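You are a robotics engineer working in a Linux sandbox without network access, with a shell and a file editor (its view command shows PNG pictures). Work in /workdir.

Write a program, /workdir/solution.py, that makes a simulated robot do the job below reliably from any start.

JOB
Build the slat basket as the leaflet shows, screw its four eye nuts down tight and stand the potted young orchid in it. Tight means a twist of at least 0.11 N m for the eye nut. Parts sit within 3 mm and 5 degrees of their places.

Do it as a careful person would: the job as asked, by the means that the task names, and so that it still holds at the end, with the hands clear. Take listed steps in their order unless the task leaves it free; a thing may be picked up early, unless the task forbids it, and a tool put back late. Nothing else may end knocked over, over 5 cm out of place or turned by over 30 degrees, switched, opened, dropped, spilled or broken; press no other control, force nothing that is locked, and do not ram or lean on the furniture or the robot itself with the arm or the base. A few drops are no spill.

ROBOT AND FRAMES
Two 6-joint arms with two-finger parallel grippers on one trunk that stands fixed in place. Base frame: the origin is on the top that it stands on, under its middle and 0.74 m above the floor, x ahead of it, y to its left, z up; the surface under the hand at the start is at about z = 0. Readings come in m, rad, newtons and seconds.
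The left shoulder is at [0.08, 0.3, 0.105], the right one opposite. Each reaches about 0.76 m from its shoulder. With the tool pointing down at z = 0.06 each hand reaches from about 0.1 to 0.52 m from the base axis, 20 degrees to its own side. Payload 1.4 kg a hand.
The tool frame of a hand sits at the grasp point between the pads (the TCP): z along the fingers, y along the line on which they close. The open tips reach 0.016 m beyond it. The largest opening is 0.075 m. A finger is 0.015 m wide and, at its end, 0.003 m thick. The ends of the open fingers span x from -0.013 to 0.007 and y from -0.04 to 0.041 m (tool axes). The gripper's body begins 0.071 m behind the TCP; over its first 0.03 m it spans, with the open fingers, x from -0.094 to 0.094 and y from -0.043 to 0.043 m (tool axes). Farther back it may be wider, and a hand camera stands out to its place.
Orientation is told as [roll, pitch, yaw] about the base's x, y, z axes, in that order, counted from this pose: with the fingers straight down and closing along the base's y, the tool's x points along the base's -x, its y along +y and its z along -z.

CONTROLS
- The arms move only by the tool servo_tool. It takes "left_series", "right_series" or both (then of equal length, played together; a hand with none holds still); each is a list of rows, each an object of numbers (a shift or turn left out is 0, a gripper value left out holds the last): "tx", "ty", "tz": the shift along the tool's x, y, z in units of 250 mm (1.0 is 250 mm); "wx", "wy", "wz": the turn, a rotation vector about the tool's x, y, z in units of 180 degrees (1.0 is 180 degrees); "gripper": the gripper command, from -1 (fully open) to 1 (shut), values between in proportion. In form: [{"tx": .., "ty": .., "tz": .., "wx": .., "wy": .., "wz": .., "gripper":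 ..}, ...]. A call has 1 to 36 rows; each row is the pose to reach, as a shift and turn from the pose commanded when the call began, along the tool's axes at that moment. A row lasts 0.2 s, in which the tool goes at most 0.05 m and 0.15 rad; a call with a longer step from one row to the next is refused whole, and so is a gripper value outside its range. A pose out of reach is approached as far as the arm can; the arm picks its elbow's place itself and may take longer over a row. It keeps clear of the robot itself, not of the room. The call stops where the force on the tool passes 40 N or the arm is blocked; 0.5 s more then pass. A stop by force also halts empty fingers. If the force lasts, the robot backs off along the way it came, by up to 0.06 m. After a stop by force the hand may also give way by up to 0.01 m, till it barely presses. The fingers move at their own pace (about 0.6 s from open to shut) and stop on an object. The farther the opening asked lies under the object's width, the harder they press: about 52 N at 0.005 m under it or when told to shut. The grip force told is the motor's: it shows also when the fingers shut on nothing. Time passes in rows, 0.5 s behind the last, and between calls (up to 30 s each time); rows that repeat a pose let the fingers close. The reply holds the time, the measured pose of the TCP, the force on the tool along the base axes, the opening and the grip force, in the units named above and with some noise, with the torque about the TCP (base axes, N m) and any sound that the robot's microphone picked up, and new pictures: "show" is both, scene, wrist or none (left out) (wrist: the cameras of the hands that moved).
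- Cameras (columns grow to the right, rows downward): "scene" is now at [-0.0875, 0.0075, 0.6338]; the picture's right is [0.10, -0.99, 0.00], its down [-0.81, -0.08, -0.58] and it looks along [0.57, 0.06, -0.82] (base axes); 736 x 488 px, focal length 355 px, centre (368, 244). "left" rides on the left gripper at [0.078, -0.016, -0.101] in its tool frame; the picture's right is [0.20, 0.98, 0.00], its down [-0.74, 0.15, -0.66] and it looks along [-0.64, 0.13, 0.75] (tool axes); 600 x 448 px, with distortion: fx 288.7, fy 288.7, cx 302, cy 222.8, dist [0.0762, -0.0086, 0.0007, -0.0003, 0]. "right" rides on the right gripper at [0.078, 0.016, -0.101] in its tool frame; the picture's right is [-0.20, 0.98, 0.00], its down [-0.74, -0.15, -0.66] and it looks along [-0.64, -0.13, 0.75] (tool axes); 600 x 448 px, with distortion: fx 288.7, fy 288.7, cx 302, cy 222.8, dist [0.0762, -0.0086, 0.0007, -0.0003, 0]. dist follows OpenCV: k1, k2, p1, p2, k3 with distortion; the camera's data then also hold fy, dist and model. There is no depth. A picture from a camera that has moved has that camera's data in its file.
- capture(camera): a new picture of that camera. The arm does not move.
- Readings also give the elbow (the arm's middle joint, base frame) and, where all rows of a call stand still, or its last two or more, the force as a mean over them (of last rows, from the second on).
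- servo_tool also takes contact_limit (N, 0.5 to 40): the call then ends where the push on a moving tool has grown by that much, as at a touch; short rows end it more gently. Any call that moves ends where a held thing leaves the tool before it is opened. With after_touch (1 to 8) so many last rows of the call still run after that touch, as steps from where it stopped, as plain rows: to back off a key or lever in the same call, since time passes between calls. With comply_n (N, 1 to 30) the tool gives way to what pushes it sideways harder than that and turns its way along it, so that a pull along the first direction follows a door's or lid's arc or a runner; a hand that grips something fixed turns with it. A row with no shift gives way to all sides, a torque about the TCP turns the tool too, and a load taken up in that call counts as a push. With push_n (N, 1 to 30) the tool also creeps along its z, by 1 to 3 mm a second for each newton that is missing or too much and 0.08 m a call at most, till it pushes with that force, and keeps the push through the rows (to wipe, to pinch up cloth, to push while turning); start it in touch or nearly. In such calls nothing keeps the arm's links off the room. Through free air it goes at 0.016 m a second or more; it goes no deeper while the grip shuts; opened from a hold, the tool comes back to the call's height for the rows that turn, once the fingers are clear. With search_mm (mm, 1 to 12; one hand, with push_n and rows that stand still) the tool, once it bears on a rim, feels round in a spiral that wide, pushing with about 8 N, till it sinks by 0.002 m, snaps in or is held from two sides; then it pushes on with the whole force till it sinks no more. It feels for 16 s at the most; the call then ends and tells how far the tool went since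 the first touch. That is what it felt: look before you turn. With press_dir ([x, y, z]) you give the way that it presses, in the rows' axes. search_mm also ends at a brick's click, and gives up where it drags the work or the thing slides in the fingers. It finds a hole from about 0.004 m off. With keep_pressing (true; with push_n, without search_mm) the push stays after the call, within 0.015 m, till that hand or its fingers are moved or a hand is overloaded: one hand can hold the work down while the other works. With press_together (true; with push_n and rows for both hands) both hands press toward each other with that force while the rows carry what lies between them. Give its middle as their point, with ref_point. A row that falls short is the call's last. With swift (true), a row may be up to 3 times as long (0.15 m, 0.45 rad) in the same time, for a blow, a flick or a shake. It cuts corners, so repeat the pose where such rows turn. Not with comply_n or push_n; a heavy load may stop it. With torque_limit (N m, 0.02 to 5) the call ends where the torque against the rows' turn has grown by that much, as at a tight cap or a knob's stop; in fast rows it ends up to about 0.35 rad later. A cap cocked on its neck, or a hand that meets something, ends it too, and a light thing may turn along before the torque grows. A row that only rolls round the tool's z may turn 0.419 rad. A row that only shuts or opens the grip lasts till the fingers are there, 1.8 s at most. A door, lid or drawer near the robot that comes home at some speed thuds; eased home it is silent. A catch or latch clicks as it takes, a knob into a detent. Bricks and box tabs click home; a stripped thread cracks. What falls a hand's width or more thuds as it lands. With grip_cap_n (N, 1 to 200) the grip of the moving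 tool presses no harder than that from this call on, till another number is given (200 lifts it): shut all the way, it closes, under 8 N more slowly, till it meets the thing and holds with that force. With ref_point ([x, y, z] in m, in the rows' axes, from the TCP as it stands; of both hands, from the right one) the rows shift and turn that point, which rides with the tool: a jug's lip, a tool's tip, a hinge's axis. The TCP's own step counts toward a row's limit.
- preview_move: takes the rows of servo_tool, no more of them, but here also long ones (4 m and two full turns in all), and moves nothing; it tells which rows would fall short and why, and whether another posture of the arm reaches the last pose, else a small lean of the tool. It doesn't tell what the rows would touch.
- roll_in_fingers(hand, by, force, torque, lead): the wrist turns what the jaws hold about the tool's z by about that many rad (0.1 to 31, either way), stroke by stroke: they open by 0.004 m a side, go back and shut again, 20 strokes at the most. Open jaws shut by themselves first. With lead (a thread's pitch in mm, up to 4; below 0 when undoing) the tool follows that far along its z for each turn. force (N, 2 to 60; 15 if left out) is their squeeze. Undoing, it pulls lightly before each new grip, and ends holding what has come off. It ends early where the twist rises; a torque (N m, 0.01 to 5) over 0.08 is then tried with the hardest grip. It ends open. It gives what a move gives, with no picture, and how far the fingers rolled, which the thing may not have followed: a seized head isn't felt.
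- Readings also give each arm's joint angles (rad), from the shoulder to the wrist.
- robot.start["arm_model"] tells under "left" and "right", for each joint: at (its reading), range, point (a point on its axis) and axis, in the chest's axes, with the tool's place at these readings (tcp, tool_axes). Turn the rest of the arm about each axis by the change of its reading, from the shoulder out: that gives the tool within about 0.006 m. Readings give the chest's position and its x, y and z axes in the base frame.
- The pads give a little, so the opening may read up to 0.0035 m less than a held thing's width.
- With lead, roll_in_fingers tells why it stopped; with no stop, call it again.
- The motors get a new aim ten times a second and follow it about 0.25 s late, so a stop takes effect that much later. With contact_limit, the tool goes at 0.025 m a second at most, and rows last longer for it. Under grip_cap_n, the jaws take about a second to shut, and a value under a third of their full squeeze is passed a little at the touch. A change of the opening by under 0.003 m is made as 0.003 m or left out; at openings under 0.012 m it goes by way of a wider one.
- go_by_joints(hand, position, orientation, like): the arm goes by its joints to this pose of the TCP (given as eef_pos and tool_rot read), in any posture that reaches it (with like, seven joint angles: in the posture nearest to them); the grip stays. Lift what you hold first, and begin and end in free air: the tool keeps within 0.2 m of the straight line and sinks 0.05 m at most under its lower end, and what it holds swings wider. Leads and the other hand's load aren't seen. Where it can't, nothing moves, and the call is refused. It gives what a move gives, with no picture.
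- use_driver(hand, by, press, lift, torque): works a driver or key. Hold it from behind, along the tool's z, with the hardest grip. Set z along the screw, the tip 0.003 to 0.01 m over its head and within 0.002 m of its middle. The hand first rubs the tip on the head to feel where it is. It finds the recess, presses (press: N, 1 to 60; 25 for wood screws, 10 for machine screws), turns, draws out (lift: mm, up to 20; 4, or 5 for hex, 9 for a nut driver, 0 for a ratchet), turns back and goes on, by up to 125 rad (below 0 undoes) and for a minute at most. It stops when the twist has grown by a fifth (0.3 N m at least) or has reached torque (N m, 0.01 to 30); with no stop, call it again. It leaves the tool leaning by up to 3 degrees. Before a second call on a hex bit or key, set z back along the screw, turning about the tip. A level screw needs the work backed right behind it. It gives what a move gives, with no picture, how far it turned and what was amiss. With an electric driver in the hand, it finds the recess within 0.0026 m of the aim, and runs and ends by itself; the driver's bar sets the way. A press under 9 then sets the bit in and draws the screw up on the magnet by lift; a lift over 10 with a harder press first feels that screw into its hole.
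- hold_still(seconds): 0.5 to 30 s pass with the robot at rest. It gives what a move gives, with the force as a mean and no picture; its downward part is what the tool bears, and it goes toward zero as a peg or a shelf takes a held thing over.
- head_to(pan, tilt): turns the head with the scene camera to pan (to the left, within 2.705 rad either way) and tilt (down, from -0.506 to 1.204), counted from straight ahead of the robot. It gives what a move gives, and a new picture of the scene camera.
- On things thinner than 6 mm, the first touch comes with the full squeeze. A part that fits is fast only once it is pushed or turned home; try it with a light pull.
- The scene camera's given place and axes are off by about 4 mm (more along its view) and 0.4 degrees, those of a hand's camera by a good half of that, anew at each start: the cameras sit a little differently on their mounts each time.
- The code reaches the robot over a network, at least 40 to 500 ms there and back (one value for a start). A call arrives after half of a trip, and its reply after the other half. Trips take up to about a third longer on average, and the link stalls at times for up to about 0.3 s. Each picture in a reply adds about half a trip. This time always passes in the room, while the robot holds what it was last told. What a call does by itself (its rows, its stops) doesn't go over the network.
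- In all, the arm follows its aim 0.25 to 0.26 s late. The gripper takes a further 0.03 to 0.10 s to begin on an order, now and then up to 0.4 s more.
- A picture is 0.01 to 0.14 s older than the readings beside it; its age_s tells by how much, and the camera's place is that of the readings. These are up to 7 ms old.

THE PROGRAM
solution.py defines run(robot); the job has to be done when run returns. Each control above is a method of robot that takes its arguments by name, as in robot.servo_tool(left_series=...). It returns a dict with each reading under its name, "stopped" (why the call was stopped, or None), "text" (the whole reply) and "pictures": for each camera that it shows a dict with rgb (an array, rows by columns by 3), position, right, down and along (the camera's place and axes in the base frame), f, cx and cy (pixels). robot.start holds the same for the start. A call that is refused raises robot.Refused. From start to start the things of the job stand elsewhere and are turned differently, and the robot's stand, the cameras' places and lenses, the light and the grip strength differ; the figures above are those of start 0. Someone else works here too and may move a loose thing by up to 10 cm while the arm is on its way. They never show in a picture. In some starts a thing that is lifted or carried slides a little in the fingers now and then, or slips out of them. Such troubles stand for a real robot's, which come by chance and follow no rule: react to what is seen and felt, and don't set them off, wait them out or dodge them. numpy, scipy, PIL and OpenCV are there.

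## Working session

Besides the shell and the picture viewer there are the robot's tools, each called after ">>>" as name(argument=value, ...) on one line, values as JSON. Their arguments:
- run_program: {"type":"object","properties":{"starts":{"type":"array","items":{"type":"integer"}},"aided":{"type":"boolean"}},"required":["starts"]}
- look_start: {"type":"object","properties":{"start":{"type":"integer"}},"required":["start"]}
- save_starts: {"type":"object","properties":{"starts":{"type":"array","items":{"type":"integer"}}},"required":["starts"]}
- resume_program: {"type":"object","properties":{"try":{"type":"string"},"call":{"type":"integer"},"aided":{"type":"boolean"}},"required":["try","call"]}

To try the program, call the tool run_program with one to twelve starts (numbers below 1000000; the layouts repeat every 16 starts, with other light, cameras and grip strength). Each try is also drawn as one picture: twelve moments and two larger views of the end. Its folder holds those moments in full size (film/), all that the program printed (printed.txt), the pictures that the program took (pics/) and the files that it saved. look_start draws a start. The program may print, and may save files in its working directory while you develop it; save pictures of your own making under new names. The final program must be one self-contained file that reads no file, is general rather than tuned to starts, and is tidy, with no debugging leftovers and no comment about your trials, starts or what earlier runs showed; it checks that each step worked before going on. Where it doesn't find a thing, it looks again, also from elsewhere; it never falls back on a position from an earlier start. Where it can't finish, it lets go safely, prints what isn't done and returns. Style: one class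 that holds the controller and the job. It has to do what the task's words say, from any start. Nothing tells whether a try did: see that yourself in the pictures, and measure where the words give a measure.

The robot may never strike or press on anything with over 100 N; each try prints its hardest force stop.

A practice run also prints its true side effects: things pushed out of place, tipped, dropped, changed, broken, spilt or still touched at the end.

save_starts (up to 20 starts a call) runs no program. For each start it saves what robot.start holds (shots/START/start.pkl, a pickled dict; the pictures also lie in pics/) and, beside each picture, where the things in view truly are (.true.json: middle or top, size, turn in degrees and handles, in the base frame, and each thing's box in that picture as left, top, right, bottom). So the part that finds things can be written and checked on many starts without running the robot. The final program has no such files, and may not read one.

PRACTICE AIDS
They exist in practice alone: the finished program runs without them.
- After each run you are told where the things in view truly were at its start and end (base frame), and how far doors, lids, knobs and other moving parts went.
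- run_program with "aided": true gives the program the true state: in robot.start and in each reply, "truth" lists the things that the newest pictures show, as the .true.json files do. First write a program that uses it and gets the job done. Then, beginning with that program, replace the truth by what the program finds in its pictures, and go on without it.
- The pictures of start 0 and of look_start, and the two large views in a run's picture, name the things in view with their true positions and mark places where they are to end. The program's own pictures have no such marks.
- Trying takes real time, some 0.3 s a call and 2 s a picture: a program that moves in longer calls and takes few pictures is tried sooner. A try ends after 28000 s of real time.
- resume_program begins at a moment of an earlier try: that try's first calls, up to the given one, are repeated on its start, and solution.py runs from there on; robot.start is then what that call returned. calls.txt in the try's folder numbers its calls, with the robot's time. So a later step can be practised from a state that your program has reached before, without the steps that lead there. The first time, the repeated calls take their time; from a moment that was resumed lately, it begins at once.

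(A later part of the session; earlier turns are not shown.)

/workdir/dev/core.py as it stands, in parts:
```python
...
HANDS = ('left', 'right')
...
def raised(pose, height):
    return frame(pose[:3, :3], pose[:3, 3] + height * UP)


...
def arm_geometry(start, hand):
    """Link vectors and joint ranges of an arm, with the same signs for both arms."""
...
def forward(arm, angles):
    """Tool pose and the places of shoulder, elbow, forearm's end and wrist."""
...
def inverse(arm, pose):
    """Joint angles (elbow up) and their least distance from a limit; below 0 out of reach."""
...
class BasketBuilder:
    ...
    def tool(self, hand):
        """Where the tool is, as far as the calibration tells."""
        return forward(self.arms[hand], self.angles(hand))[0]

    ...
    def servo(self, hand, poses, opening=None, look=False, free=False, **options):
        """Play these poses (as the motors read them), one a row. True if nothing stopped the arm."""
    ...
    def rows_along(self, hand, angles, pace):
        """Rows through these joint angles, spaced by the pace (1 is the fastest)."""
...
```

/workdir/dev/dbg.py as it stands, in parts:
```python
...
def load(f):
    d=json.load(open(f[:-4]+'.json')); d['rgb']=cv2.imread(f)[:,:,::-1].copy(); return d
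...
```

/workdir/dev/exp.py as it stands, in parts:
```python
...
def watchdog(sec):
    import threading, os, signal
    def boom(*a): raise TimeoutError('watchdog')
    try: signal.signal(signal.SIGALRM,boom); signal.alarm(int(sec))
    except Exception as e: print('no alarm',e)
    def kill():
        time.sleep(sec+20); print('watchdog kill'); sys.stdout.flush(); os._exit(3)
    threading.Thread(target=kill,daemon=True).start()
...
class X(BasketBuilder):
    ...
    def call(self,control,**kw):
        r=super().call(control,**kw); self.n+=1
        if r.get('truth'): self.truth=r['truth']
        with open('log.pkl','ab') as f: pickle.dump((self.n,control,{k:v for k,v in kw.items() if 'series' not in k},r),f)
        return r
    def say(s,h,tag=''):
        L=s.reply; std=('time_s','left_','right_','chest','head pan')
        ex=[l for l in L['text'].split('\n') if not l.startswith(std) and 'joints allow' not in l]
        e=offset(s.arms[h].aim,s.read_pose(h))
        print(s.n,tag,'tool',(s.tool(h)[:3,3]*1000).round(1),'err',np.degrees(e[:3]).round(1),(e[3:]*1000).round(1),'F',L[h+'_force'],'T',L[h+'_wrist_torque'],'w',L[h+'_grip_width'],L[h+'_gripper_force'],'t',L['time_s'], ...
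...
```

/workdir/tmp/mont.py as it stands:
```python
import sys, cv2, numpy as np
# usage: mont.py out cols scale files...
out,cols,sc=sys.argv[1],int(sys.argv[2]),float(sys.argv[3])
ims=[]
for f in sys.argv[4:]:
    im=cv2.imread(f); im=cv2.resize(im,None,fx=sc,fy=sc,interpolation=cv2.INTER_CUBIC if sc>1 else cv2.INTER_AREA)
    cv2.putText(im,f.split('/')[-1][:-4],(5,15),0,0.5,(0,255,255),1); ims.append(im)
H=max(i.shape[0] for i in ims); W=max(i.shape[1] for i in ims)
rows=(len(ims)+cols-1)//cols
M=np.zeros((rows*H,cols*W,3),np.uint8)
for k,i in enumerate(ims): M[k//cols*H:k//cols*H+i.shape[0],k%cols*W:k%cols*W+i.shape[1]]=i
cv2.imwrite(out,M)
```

```bash
cd /workdir; cat > solution.py <<'E'
import sys; sys.path.insert(0,'/workdir/dev')
from exp import *
def run(robot):
    watchdog(400); t0=time.time()
    s=X(robot); print('begin',time.strftime('%H:%M:%S'))
    for h in HANDS:
        arm=s.arms[h]
        up=inverse(arm,raised(s.tool(h),0.0))[0]
        mid=np.array([0,0.1,1.25,1.4,0,0]); park=np.array([0,-0.7,1.8,1.3,0,0])
        s.servo(h,s.rows_along(h,np.array([up,mid,park]),1),free=True); s.say(h,'park')
    for pan,tilt in((0,1.0),(0.6,1.0),(-0.6,1.0)):
        r=s.call('head_to',pan=pan,tilt=tilt); print(r['time_s'],time.time()-t0)
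    print('end',time.strftime('%H:%M:%S'))
E
python3 - <<'E'
import sys; sys.path.insert(0,'dev')
from dbg import *
st=pickle.load(open('shots/0/start.pkl','rb'))
a=arm_geometry(st,'left')
for q in ([0,0.436,1.267,1.44,0,0],[0,0.1,1.25,1.4,0,0],[0,-0.7,1.8,1.3,0,0]): print(forward(a,q)[0][:3,3],forward(a,q)[1].ravel())
E
```

```text
[0.398  0.2999 0.1312] [0.0801 0.2999 0.1049 0.1916 0.2999 0.3442 0.4423 0.2999 0.3715 0.4423 0.2999 0.2974]
[0.3834 0.2999 0.2409] [0.0801 0.2999 0.1049 0.1065 0.2999 0.3676 0.3323 0.2999 0.4798 0.3606 0.2999 0.4114]
[0.231  0.2999 0.2646] [ 0.0801  0.2999  0.1049 -0.09    0.2999  0.3068  0.1011  0.2999  0.4715  0.1511  0.2999  0.4169]
```

>>> run_program(starts=[0,1,2,3,4,5,6,7], aided=true)

```text
start 0: the program ran to its end; ended at 9 s after 5 calls; force stops 0; side effects: none; picture: runs/025_start0/film.png
truly, at the start (base frame, m): slat basket floor middle [0.397, 0.096, 0.049], turned -84.0 degrees; dark slat middle [0.439, 0.286, 0.008], turned 101.0 degrees; dark slat middle [0.214, 0.275, 0.008], turned 33.0 degrees; pale slat middle [0.312, -0.229, 0.008], turned -72.0 degrees; pale slat middle [0.373, -0.075, 0.008], turned -89.0 degrees; dark slat middle [0.199, 0.096, 0.008], turned 154.0 degrees; pale slat middle [0.548, -0.231, 0.008], turned 99.0 degrees; pale slat middle [0.43, -0.075, 0.008], turned -101.0 degrees; potted young orchid middle [0.318, -0.052, 0.06], turned -171.0 degrees; eye nut middle [0.475, 0.428, 0.006], turned -69.0 degrees; eye nut middle [0.227, -0.006, 0.006], turned -111.0 degrees; eye nut middle [0.203, -0.136, 0.006], turned -34.0 degrees; eye nut middle [0.334, 0.26, 0.006], turned 179.0 degrees; blue mister middle [0.401, 0.512, 0.042], turned -90.0 degrees; blue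 mister middle [0.453, 0.512, 0.042], turned -90.0 degrees; outlet block middle [0.375, 0.54, 0.009], turned -90.0 degrees
truly, at the end (base frame, m): slat basket floor middle [0.397, 0.096, 0.049], turned -84.0 degrees; dark slat middle [0.439, 0.286, 0.008], turned 101.0 degrees; dark slat middle [0.214, 0.275, 0.008], turned 33.0 degrees; pale slat middle [0.312, -0.229, 0.008], turned -72.0 degrees; pale slat middle [0.373, -0.075, 0.008], turned -89.0 degrees; dark slat middle [0.199, 0.096, 0.008], turned 154.0 degrees; pale slat middle [0.548, -0.231, 0.008], turned 99.0 degrees; pale slat middle [0.43, -0.075, 0.008], turned -101.0 degrees; potted young orchid middle [0.318, -0.052, 0.06], turned -171.0 degrees; eye nut middle [0.475, 0.428, 0.006], turned -69.0 degrees; eye nut middle [0.227, -0.006, 0.006], turned -111.0 degrees; eye nut middle [0.203, -0.136, 0.006], turned -34.0 degrees; eye nut middle [0.334, 0.26, 0.006], turned 179.0 degrees; blue mister middle [0.401, 0.512, 0.042], turned -90.0 degrees; blue mister middle [0.453, 0.512, 0.042], turned -90.0 degrees; outlet block middle [0.375, 0.54, 0.009], turned -90.0 degrees
begin 09:31:54
1 park tool [231.6 299.2 265.4] err [ 0.1 -0.   0.1] [ 0.3 -0.4  0.4] F [-0.2, -0.9, 0.1] T [0.0, -0.03, 0.01] w 0.075 0.1 t 2.2 
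2 park tool [ 232.2 -300.3  263.3] err [ 0.   0.1 -0.2] [ 0.6 -0.1 -0.6] F [-0.4, 0.3, 1.2] T [0.0, -0.04, -0.02] w 0.075 0.0 t 4.2 
5.4 3.6038167476654053
7.1 5.869668245315552
9.2 7.80147123336792
end 09:32:02

start 1: the program ran to its end; ended at 10 s after 5 calls; force stops 0; side effects: none; picture: runs/025_start1/film.png
truly, at the start (base frame, m): slat basket floor middle [0.189, -0.007, 0.049], turned 163.0 degrees; dark slat middle [0.235, 0.338, 0.008], turned 172.0 degrees; dark slat middle [0.368, 0.209, 0.008], turned -86.0 degrees; pale slat middle [0.565, -0.272, 0.008], turned -47.0 degrees; pale slat middle [0.382, -0.149, 0.008], turned -91.0 degrees; dark slat middle [0.449, 0.225, 0.008], turned -86.0 degrees; dark slat middle [0.575, 0.324, 0.008], turned 17.0 degrees; pale slat middle [0.255, -0.198, 0.008], turned -112.0 degrees; pale slat middle [0.464, -0.088, 0.008], turned -39.0 degrees; potted young orchid middle [0.331, -0.034, 0.06], turned -89.0 degrees; eye nut middle [0.361, 0.355, 0.006], turned -105.0 degrees; eye nut middle [0.498, 0.015, 0.006], turned 96.0 degrees; eye nut middle [0.383, 0.046, 0.006], turned -148.0 degrees; eye nut middle [0.329, -0.149, 0.006], turned 66.0 degrees; blue mister middle [0.401, 0.462, 0.042], turned -90.0 degrees; blue mister middle [0.453, 0.462, 0.042], turned -90.0 degrees
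truly, at the end (base frame, m): slat basket floor middle [0.189, -0.007, 0.049], turned 163.0 degrees; dark slat middle [0.235, 0.338, 0.008], turned 172.0 degrees; dark slat middle [0.368, 0.209, 0.008], turned -86.0 degrees; pale slat middle [0.565, -0.272, 0.008], turned -47.0 degrees; pale slat middle [0.382, -0.149, 0.008], turned -91.0 degrees; dark slat middle [0.449, 0.225, 0.008], turned -86.0 degrees; dark slat middle [0.575, 0.324, 0.008], turned 17.0 degrees; pale slat middle [0.255, -0.198, 0.008], turned -112.0 degrees; pale slat middle [0.464, -0.088, 0.008], turned -39.0 degrees; potted young orchid middle [0.331, -0.034, 0.06], turned -89.0 degrees; eye nut middle [0.361, 0.355, 0.006], turned -105.0 degrees; eye nut middle [0.498, 0.015, 0.006], turned 96.0 degrees; eye nut middle [0.383, 0.046, 0.006], turned -148.0 degrees; eye nut middle [0.329, -0.149, 0.006], turned 66.0 degrees; red dripper middle [0.349, 0.462, 0.027], turned -90.0 degrees; blue mister middle [0.401, 0.462, 0.042], turned -90.0 degrees
begin 09:32:13
1 park tool [231.  300.3 262.1] err [-0.   0.1 -0.2] [ 0.   0.1 -1.2] F [-0.6, 0.1, 0.6] T [0.02, -0.01, -0.04] w 0.075 0.2 t 2.3 
2 park tool [ 230.9 -298.3  264.2] err [-0.1  0.  -0. ] [-0.   0.9 -0.1] F [0.1, 0.1, 0.0] T [-0.04, 0.01, 0.01] w 0.075 0.1 t 4.5 
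5.9 3.773670196533203
7.7 6.009067058563232
10.0 7.715639591217041
end 09:32:21

start 2: the program ran to its end; ended at 10 s after 5 calls; force stops 0; side effects: none; picture: runs/025_start2/film.png
truly, at the start (base frame, m): slat basket floor middle [0.374, -0.171, 0.049], turned 87.0 degrees; dark slat middle [0.17, 0.088, 0.008], turned 175.0 degrees; dark slat middle [0.239, -0.022, 0.008], turned -139.0 degrees; pale slat middle [0.521, -0.565, 0.008], turned 150.0 degrees; pale slat middle [0.172, -0.21, 0.008], turned 94.0 degrees; dark slat middle [0.365, 0.136, 0.008], turned 148.0 degrees; dark slat middle [0.505, 0.045, 0.008], turned 81.0 degrees; pale slat middle [0.473, -0.46, 0.008], turned -178.0 degrees; pale slat middle [0.385, -0.38, 0.008], turned -11.0 degrees; potted young orchid middle [0.33, -0.56, 0.06], turned -160.0 degrees; eye nut middle [0.423, -0.009, 0.006], turned 55.0 degrees; eye nut middle [0.327, 0.041, 0.006], turned 9.0 degrees; eye nut middle [0.343, -0.305, 0.006], turned -101.0 degrees; eye nut middle [0.547, -0.405, 0.006], turned -115.0 degrees; blue mister middle [0.401, 0.262, 0.042], turned -90.0 degrees; blue mister middle [0.453, 0.318, 0.042], turned -90.0 degrees
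truly, at the end (base frame, m): slat basket floor middle [0.374, -0.171, 0.049], turned 87.0 degrees; dark slat middle [0.17, 0.088, 0.008], turned 175.0 degrees; dark slat middle [0.239, -0.022, 0.008], turned -139.0 degrees; pale slat middle [0.521, -0.565, 0.008], turned 150.0 degrees; pale slat middle [0.172, -0.21, 0.008], turned 94.0 degrees; dark slat middle [0.365, 0.136, 0.008], turned 148.0 degrees; dark slat middle [0.505, 0.045, 0.008], turned 81.0 degrees; pale slat middle [0.473, -0.46, 0.008], turned -178.0 degrees; pale slat middle [0.385, -0.38, 0.008], turned -11.0 degrees; potted young orchid middle [0.33, -0.56, 0.06], turned -160.0 degrees; eye nut middle [0.423, -0.009, 0.006], turned 55.0 degrees; eye nut middle [0.327, 0.041, 0.006], turned 9.0 degrees; eye nut middle [0.343, -0.305, 0.006], turned -101.0 degrees; eye nut middle [0.547, -0.405, 0.006], turned -115.0 degrees; white blanking plug middle [0.297, 0.318, 0.021], turned -90.0 degrees; white blanking plug middle [0.297, 0.262, 0.021], turned -90.0 degrees
begin 09:32:12
1 park tool [231.2 299.3 264. ] err [ 0.  -0.  -0.1] [ 0.2 -0.3 -0.4] F [0.1, 0.6, 0.8] T [0.01, 0.02, -0.03] w 0.0749 0.0 t 2.3 
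2 park tool [ 232.7 -300.6  265.8] err [-0.1  0.1 -0.2] [ 0.9 -0.2  0.5] F [0.2, -0.5, 1.0] T [0.01, -0.04, -0.05] w 0.0749 0.1 t 4.5 
5.8 4.035216569900513
7.6 6.507399320602417
9.8 8.152255535125732
end 09:32:20

start 3: the program ran to its end; ended at 10 s after 5 calls; force stops 0; side effects: none; picture: runs/025_start3/film.png
truly, at the start (base frame, m): slat basket floor middle [0.431, 0.081, 0.049], turned -138.0 degrees; dark slat middle [0.334, 0.272, 0.008], turned 38.0 degrees; dark slat middle [0.465, 0.303, 0.008], turned 81.0 degrees; pale slat middle [0.365, -0.315, 0.008], turned -73.0 degrees; pale slat middle [0.38, -0.14, 0.008], turned -88.0 degrees; dark slat middle [0.215, 0.034, 0.008], turned -27.0 degrees; dark slat middle [0.192, 0.228, 0.008], turned -68.0 degrees; pale slat middle [0.443, -0.178, 0.008], turned -90.0 degrees; pale slat middle [0.493, -0.147, 0.008], turned -103.0 degrees; potted young orchid middle [0.222, -0.324, 0.06], turned -70.0 degrees; eye nut middle [0.185, 0.12, 0.006], turned -133.0 degrees; eye nut middle [0.314, -0.065, 0.006], turned -114.0 degrees; eye nut middle [0.264, -0.156, 0.006], turned -93.0 degrees; eye nut middle [0.151, -0.195, 0.006], turned 165.0 degrees; blue mister middle [0.401, 0.462, 0.042], turned -90.0 degrees; blue mister middle [0.453, 0.462, 0.042], turned -90.0 degrees
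truly, at the end (base frame, m): slat basket floor middle [0.431, 0.081, 0.049], turned -138.0 degrees; dark slat middle [0.334, 0.272, 0.008], turned 38.0 degrees; dark slat middle [0.465, 0.303, 0.008], turned 81.0 degrees; pale slat middle [0.365, -0.315, 0.008], turned -73.0 degrees; pale slat middle [0.38, -0.14, 0.008], turned -88.0 degrees; dark slat middle [0.215, 0.034, 0.008], turned -27.0 degrees; dark slat middle [0.192, 0.228, 0.008], turned -68.0 degrees; pale slat middle [0.443, -0.178, 0.008], turned -90.0 degrees; pale slat middle [0.493, -0.147, 0.008], turned -103.0 degrees; potted young orchid middle [0.222, -0.324, 0.06], turned -70.0 degrees; eye nut middle [0.185, 0.12, 0.006], turned -133.0 degrees; eye nut middle [0.314, -0.065, 0.006], turned -114.0 degrees; eye nut middle [0.264, -0.156, 0.006], turned -93.0 degrees; eye nut middle [0.151, -0.195, 0.006], turned 165.0 degrees; red dripper middle [0.349, 0.462, 0.027], turned -90.0 degrees; blue mister middle [0.401, 0.462, 0.042], turned -90.0 degrees
begin 09:31:54
1 park tool [232.6 298.  262.7] err [-0.1  0.1 -0.2] [ 0.8 -1.  -0.9] F [-0.3, 0.6, 0.4] T [-0.03, 0.01, -0.02] w 0.075 0.0 t 2.2 
2 park tool [ 233.6 -300.   263.3] err [-0.   0.1  0.1] [ 1.4 -0.  -0.6] F [-0.4, -0.9, -0.4] T [0.03, 0.02, 0.05] w 0.075 0.0 t 4.4 
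5.7 3.56221342086792
7.5 6.376021862030029
9.7 7.9861156940460205
end 09:32:02

start 4: the program ran to its end; ended at 9 s after 5 calls; force stops 0; side effects: none; picture: runs/025_start4/film.png
truly, at the start (base frame, m): slat basket floor middle [0.385, 0.14, 0.049], turned -80.0 degrees; dark slat middle [0.334, 0.369, 0.008], turned -86.0 degrees; dark slat middle [0.375, 0.247, 0.008], turned 175.0 degrees; pale slat middle [0.209, 0.03, 0.008], turned 128.0 degrees; pale slat middle [0.111, -0.115, 0.008], turned 139.0 degrees; dark slat middle [0.456, 0.383, 0.008], turned -86.0 degrees; dark slat middle [0.503, 0.334, 0.008], turned 100.0 degrees; pale slat middle [0.443, -0.227, 0.008], turned 113.0 degrees; pale slat middle [0.449, 0.006, 0.008], turned -24.0 degrees; potted young orchid middle [0.328, -0.227, 0.06], turned -163.0 degrees; eye nut middle [0.225, 0.135, 0.006], turned -138.0 degrees; eye nut middle [0.147, 0.135, 0.006], turned -66.0 degrees; eye nut middle [0.192, 0.217, 0.006], turned -152.0 degrees; blue mister middle [0.401, 0.562, 0.042], turned -90.0 degrees; slat basket leaflet middle [0.644, 0.15, 0.133], turned -90.0 degrees; blue mister middle [0.453, 0.562, 0.042], turned -90.0 degrees
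truly, at the end (base frame, m): slat basket floor middle [0.385, 0.14, 0.049], turned -80.0 degrees; dark slat middle [0.334, 0.369, 0.008], turned -86.0 degrees; dark slat middle [0.375, 0.247, 0.008], turned 175.0 degrees; pale slat middle [0.209, 0.03, 0.008], turned 128.0 degrees; pale slat middle [0.111, -0.115, 0.008], turned 139.0 degrees; dark slat middle [0.456, 0.383, 0.008], turned -86.0 degrees; dark slat middle [0.503, 0.334, 0.008], turned 100.0 degrees; pale slat middle [0.443, -0.227, 0.008], turned 113.0 degrees; pale slat middle [0.449, 0.006, 0.008], turned -24.0 degrees; potted young orchid middle [0.328, -0.227, 0.06], turned -163.0 degrees; eye nut middle [0.225, 0.135, 0.006], turned -138.0 degrees; eye nut middle [0.244, 0.463, 0.006], turned -159.0 degrees; eye nut middle [0.147, 0.135, 0.006], turned -66.0 degrees; eye nut middle [0.192, 0.217, 0.006], turned -152.0 degrees; blue mister middle [0.401, 0.562, 0.042], turned -90.0 degrees; blue mister middle [0.453, 0.562, 0.042], turned -90.0 degrees
begin 09:31:54
1 park tool [228.2 300.6 260.1] err [-0.1  0.2  0.1] [-1.6  0.3 -2.2] F [-0.4, 0.2, 1.2] T [0.01, -0.03, 0.05] w 0.075 0.0 t 2.2 
2 park tool [ 230.4 -300.6  264.9] err [ 0.   0.1 -0.1] [-0.4 -0.3  0.2] F [-1.0, 0.3, 0.6] T [0.05, 0.01, -0.03] w 0.075 0.0 t 4.1 
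5.4 3.761507987976074
6.9 6.201703310012817
8.8 8.136802196502686
end 09:32:02

start 5: the program ran to its end; ended at 9 s after 5 calls; force stops 0; side effects: none; picture: runs/025_start5/film.png
truly, at the start (base frame, m): slat basket floor middle [0.166, 0.022, 0.049], turned -6.0 degrees; dark slat middle [0.197, 0.422, 0.008], turned 140.0 degrees; dark slat middle [0.424, 0.38, 0.008], turned -104.0 degrees; pale slat middle [0.188, -0.112, 0.008], turned -176.0 degrees; pale slat middle [0.492, 0.106, 0.008], turned 102.0 degrees; dark slat middle [0.341, 0.084, 0.008], turned 94.0 degrees; dark slat middle [0.481, 0.282, 0.008], turned -85.0 degrees; pale slat middle [0.258, 0.208, 0.008], turned 157.0 degrees; pale slat middle [0.595, -0.044, 0.008], turned -180.0 degrees; potted young orchid middle [0.551, -0.201, 0.06], turned 7.0 degrees; eye nut middle [0.283, 0.106, 0.006], turned 163.0 degrees; eye nut middle [0.318, 0.332, 0.006], turned 142.0 degrees; eye nut middle [0.267, -0.203, 0.006], turned -75.0 degrees; eye nut middle [0.43, -0.176, 0.006], turned 76.0 degrees; slat basket leaflet middle [0.641, 0.218, 0.133], turned -91.0 degrees; blue mister middle [0.401, 0.562, 0.042], turned -90.0 degrees
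truly, at the end (base frame, m): slat basket floor middle [0.166, 0.022, 0.049], turned -6.0 degrees; dark slat middle [0.197, 0.422, 0.008], turned 140.0 degrees; dark slat middle [0.424, 0.38, 0.008], turned -104.0 degrees; pale slat middle [0.188, -0.112, 0.008], turned -176.0 degrees; pale slat middle [0.492, 0.106, 0.008], turned 102.0 degrees; dark slat middle [0.341, 0.084, 0.008], turned 94.0 degrees; dark slat middle [0.481, 0.282, 0.008], turned -85.0 degrees; pale slat middle [0.258, 0.208, 0.008], turned 157.0 degrees; pale slat middle [0.595, -0.044, 0.008], turned -180.0 degrees; potted young orchid middle [0.551, -0.201, 0.06], turned 7.0 degrees; eye nut middle [0.283, 0.106, 0.006], turned 163.0 degrees; eye nut middle [0.318, 0.332, 0.006], turned 142.0 degrees; eye nut middle [0.267, -0.203, 0.006], turned -75.0 degrees; eye nut middle [0.43, -0.176, 0.006], turned 76.0 degrees; blue mister middle [0.401, 0.562, 0.042], turned -90.0 degrees; blue mister middle [0.453, 0.562, 0.042], turned -90.0 degrees
begin 09:31:53
1 park tool [231.4 301.1 263.5] err [-0.1  0.   0.2] [ 0.3  0.5 -0.6] F [-0.2, -0.6, 1.2] T [0.01, 0.01, 0.03] w 0.0751 0.0 t 2.2 
2 park tool [ 231.8 -300.9  264.1] err [ 0.   0.2 -0.1] [ 0.4 -0.5 -0.3] F [-0.5, -0.1, 0.3] T [-0.02, -0.01, -0.01] w 0.0751 0.0 t 4.2 
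5.5 3.9575746059417725
7.1 6.46911358833313
9.0 8.088536024093628
end 09:32:01

start 6: the program ran to its end; ended at 9 s after 5 calls; force stops 0; side effects: none; picture: runs/025_start6/film.png
truly, at the start (base frame, m): slat basket floor middle [0.365, -0.15, 0.049], turned -90.0 degrees; dark slat middle [0.253, -0.192, 0.008], turned -101.0 degrees; dark slat middle [0.193, -0.086, 0.008], turned 81.0 degrees; pale slat middle [0.365, -0.338, 0.008], turned -98.0 degrees; pale slat middle [0.469, -0.237, 0.008], turned -85.0 degrees; dark slat middle [0.458, 0.069, 0.008], turned -70.0 degrees; dark slat middle [0.248, 0.106, 0.008], turned -105.0 degrees; pale slat middle [0.365, -0.494, 0.008], turned -13.0 degrees; pale slat middle [0.144, -0.358, 0.008], turned -94.0 degrees; potted young orchid middle [0.288, -0.358, 0.06], turned -7.0 degrees; eye nut middle [0.367, 0.034, 0.006], turned -87.0 degrees; eye nut middle [0.125, 0.046, 0.006], turned 19.0 degrees; eye nut middle [0.214, -0.305, 0.006], turned -88.0 degrees; eye nut middle [0.291, -0.045, 0.006], turned 145.0 degrees; blue mister middle [0.401, 0.262, 0.042], turned -90.0 degrees; blue mister middle [0.453, 0.318, 0.042], turned -90.0 degrees
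truly, at the end (base frame, m): slat basket floor middle [0.365, -0.15, 0.049], turned -90.0 degrees; dark slat middle [0.253, -0.192, 0.008], turned -101.0 degrees; dark slat middle [0.193, -0.086, 0.008], turned 81.0 degrees; pale slat middle [0.365, -0.338, 0.008], turned -98.0 degrees; pale slat middle [0.469, -0.237, 0.008], turned -85.0 degrees; dark slat middle [0.458, 0.069, 0.008], turned -70.0 degrees; dark slat middle [0.248, 0.106, 0.008], turned -105.0 degrees; pale slat middle [0.365, -0.494, 0.008], turned -13.0 degrees; pale slat middle [0.144, -0.358, 0.008], turned -94.0 degrees; potted young orchid middle [0.288, -0.358, 0.06], turned -7.0 degrees; eye nut middle [0.367, 0.034, 0.006], turned -87.0 degrees; eye nut middle [0.125, 0.046, 0.006], turned 19.0 degrees; eye nut middle [0.214, -0.305, 0.006], turned -88.0 degrees; eye nut middle [0.291, -0.045, 0.006], turned 145.0 degrees; white blanking plug middle [0.297, 0.318, 0.021], turned -90.0 degrees; white blanking plug middle [0.297, 0.262, 0.021], turned -90.0 degrees
begin 09:32:11
1 park tool [232.8 299.9 265.6] err [ 0.   0.2 -0.2] [ 1.  -0.1  0.4] F [-0.1, 0.3, 0.9] T [-0.03, 0.03, -0.02] w 0.0749 0.1 t 2.1 
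2 park tool [ 228.6 -299.1  267.1] err [-0.1  0.3  0.2] [-1.1  0.4  1.2] F [-1.4, -0.7, 0.7] T [0.0, 0.04, 0.02] w 0.0749 0.0 t 4.1 
5.4 3.6867666244506836
7.0 6.540635824203491
9.0 8.286130428314209
end 09:32:19

start 7: the program ran to its end; ended at 9 s after 5 calls; force stops 0; side effects: none; picture: runs/025_start7/film.png
truly, at the start (base frame, m): slat basket floor middle [0.384, 0.014, 0.049], turned 91.0 degrees; dark slat middle [0.16, 0.147, 0.008], turned 131.0 degrees; dark slat middle [0.371, 0.22, 0.008], turned 108.0 degrees; pale slat middle [0.289, -0.379, 0.008], turned 153.0 degrees; pale slat middle [0.296, -0.264, 0.008], turned 31.0 degrees; dark slat middle [0.441, 0.182, 0.008], turned -95.0 degrees; dark slat middle [0.586, 0.301, 0.008], turned 10.0 degrees; pale slat middle [0.408, -0.174, 0.008], turned -91.0 degrees; pale slat middle [0.511, -0.256, 0.008], turned 161.0 degrees; potted young orchid middle [0.16, -0.088, 0.06], turned 144.0 degrees; eye nut middle [0.525, 0.366, 0.006], turned -167.0 degrees; eye nut middle [0.273, -0.071, 0.006], turned 52.0 degrees; eye nut middle [0.355, -0.138, 0.006], turned 133.0 degrees; eye nut middle [0.486, -0.137, 0.006], turned 71.0 degrees; blue mister middle [0.401, 0.462, 0.042], turned -90.0 degrees; blue mister middle [0.453, 0.462, 0.042], turned -90.0 degrees
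truly, at the end (base frame, m): slat basket floor middle [0.384, 0.014, 0.049], turned 91.0 degrees; dark slat middle [0.16, 0.147, 0.008], turned 131.0 degrees; dark slat middle [0.371, 0.22, 0.008], turned 108.0 degrees; pale slat middle [0.289, -0.379, 0.008], turned 153.0 degrees; pale slat middle [0.296, -0.264, 0.008], turned 31.0 degrees; dark slat middle [0.441, 0.182, 0.008], turned -95.0 degrees; dark slat middle [0.586, 0.301, 0.008], turned 10.0 degrees; pale slat middle [0.408, -0.174, 0.008], turned -91.0 degrees; pale slat middle [0.511, -0.256, 0.008], turned 161.0 degrees; potted young orchid middle [0.16, -0.088, 0.06], turned 144.0 degrees; eye nut middle [0.525, 0.366, 0.006], turned -167.0 degrees; eye nut middle [0.273, -0.071, 0.006], turned 52.0 degrees; eye nut middle [0.355, -0.138, 0.006], turned 133.0 degrees; eye nut middle [0.486, -0.137, 0.006], turned 71.0 degrees; white blanking plug middle [0.297, 0.462, 0.021], turned -90.0 degrees; red dripper middle [0.349, 0.462, 0.027], turned -90.0 degrees
begin 09:32:13
1 park tool [231.4 301.6 266.8] err [-0. -0.  0.] [0.3 0.8 1. ] F [-0.7, -0.9, 1.3] T [-0.01, 0.03, 0.05] w 0.075 0.0 t 2.3 
2 park tool [ 228.3 -297.   266.5] err [-0.1 -0.1  0. ] [-1.3  1.5  0.9] F [0.2, -0.8, 1.1] T [-0.01, 0.03, 0.0] w 0.075 0.1 t 4.3 
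5.6 3.673151969909668
7.2 5.875585317611694
9.2 7.362696170806885
end 09:32:21
```

```bash
cd /workdir; ls runs | tail -8; for d in $(ls -d runs/* | tail -8); do cat $d/printed.txt | cut -c1-200; done; ls $d/pics
```

```text
025_start0
025_start1
025_start2
025_start3
025_start4
025_start5
025_start6
025_start7
begin 09:31:54
1 park tool [231.6 299.2 265.4] err [ 0.1 -0.   0.1] [ 0.3 -0.4  0.4] F [-0.2, -0.9, 0.1] T [0.0, -0.03, 0.01] w 0.075 0.1 t 2.2 
2 park tool [ 232.2 -300.3  263.3] err [ 0.   0.1 -0.2] [ 0.6 -0.1 -0.6] F [-0.4, 0.3, 1.2] T [0.0, -0.04, -0.02] w 0.075 0.0 t 4.2 
5.4 3.6038167476654053
7.1 5.869668245315552
9.2 7.80147123336792
end 09:32:02
begin 09:32:13
1 park tool [231.  300.3 262.1] err [-0.   0.1 -0.2] [ 0.   0.1 -1.2] F [-0.6, 0.1, 0.6] T [0.02, -0.01, -0.04] w 0.075 0.2 t 2.3 
2 park tool [ 230.9 -298.3  264.2] err [-0.1  0.  -0. ] [-0.   0.9 -0.1] F [0.1, 0.1, 0.0] T [-0.04, 0.01, 0.01] w 0.075 0.1 t 4.5 
5.9 3.773670196533203
7.7 6.009067058563232
10.0 7.715639591217041
end 09:32:21
begin 09:32:12
1 park tool [231.2 299.3 264. ] err [ 0.  -0.  -0.1] [ 0.2 -0.3 -0.4] F [0.1, 0.6, 0.8] T [0.01, 0.02, -0.03] w 0.0749 0.0 t 2.3 
2 park tool [ 232.7 -300.6  265.8] err [-0.1  0.1 -0.2] [ 0.9 -0.2  0.5] F [0.2, -0.5, 1.0] T [0.01, -0.04, -0.05] w 0.0749 0.1 t 4.5 
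5.8 4.035216569900513
7.6 6.507399320602417
9.8 8.152255535125732
end 09:32:20
begin 09:31:54
1 park tool [232.6 298.  262.7] err [-0.1  0.1 -0.2] [ 0.8 -1.  -0.9] F [-0.3, 0.6, 0.4] T [-0.03, 0.01, -0.02] w 0.075 0.0 t 2.2 
2 park tool [ 233.6 -300.   263.3] err [-0.   0.1  0.1] [ 1.4 -0.  -0.6] F [-0.4, -0.9, -0.4] T [0.03, 0.02, 0.05] w 0.075 0.0 t 4.4 
5.7 3.56221342086792
7.5 6.376021862030029
9.7 7.9861156940460205
end 09:32:02
begin 09:31:54
1 park tool [228.2 300.6 260.1] err [-0.1  0.2  0.1] [-1.6  0.3 -2.2] F [-0.4, 0.2, 1.2] T [0.01, -0.03, 0.05] w 0.075 0.0 t 2.2 
2 park tool [ 230.4 -300.6  264.9] err [ 0.   0.1 -0.1] [-0.4 -0.3  0.2] F [-1.0, 0.3, 0.6] T [0.05, 0.01, -0.03] w 0.075 0.0 t 4.1 
5.4 3.761507987976074
6.9 6.201703310012817
8.8 8.136802196502686
end 09:32:02
begin 09:31:53
1 park tool [231.4 301.1 263.5] err [-0.1  0.   0.2] [ 0.3  0.5 -0.6] F [-0.2, -0.6, 1.2] T [0.01, 0.01, 0.03] w 0.0751 0.0 t 2.2 
2 park tool [ 231.8 -300.9  264.1] err [ 0.   0.2 -0.1] [ 0.4 -0.5 -0.3] F [-0.5, -0.1, 0.3] T [-0.02, -0.01, -0.01] w 0.0751 0.0 t 4.2 
5.5 3.9575746059417725
7.1 6.46911358833313
9.0 8.088536024093628
end 09:32:01
begin 09:32:11
1 park tool [232.8 299.9 265.6] err [ 0.   0.2 -0.2] [ 1.  -0.1  0.4] F [-0.1, 0.3, 0.9] T [-0.03, 0.03, -0.02] w 0.0749 0.1 t 2.1 
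2 park tool [ 228.6 -299.1  267.1] err [-0.1  0.3  0.2] [-1.1  0.4  1.2] F [-1.4, -0.7, 0.7] T [0.0, 0.04, 0.02] w 0.0749 0.0 t 4.1 
5.4 3.6867666244506836
7.0 6.540635824203491
9.0 8.286130428314209
end 09:32:19
begin 09:32:13
1 park tool [231.4 301.6 266.8] err [-0. -0.  0.] [0.3 0.8 1. ] F [-0.7, -0.9, 1.3] T [-0.01, 0.03, 0.05] w 0.075 0.0 t 2.3 
2 park tool [ 228.3 -297.   266.5] err [-0.1 -0.1  0. ] [-1.3  1.5  0.9] F [0.2, -0.8, 1.1] T [-0.01, 0.03, 0.0] w 0.075 0.1 t 4.3 
5.6 3.673151969909668
7.2 5.875585317611694
9.2 7.362696170806885
end 09:32:21
000_left.json
000_left.png
000_right.json
000_right.png
000_scene.json
000_scene.png
003_scene.json
003_scene.png
004_scene.json
004_scene.png
005_scene.json
005_scene.png
```

```bash
cd /workdir; sed -i 's/watchdog(400);/watchdog(400); quiet();/' solution.py; python3 tmp/mont.py tmp/o.png 3 0.9 runs/025_start{0,2,5}/pics/00{3,4,5}_scene.png
```

```text
(no output)
```

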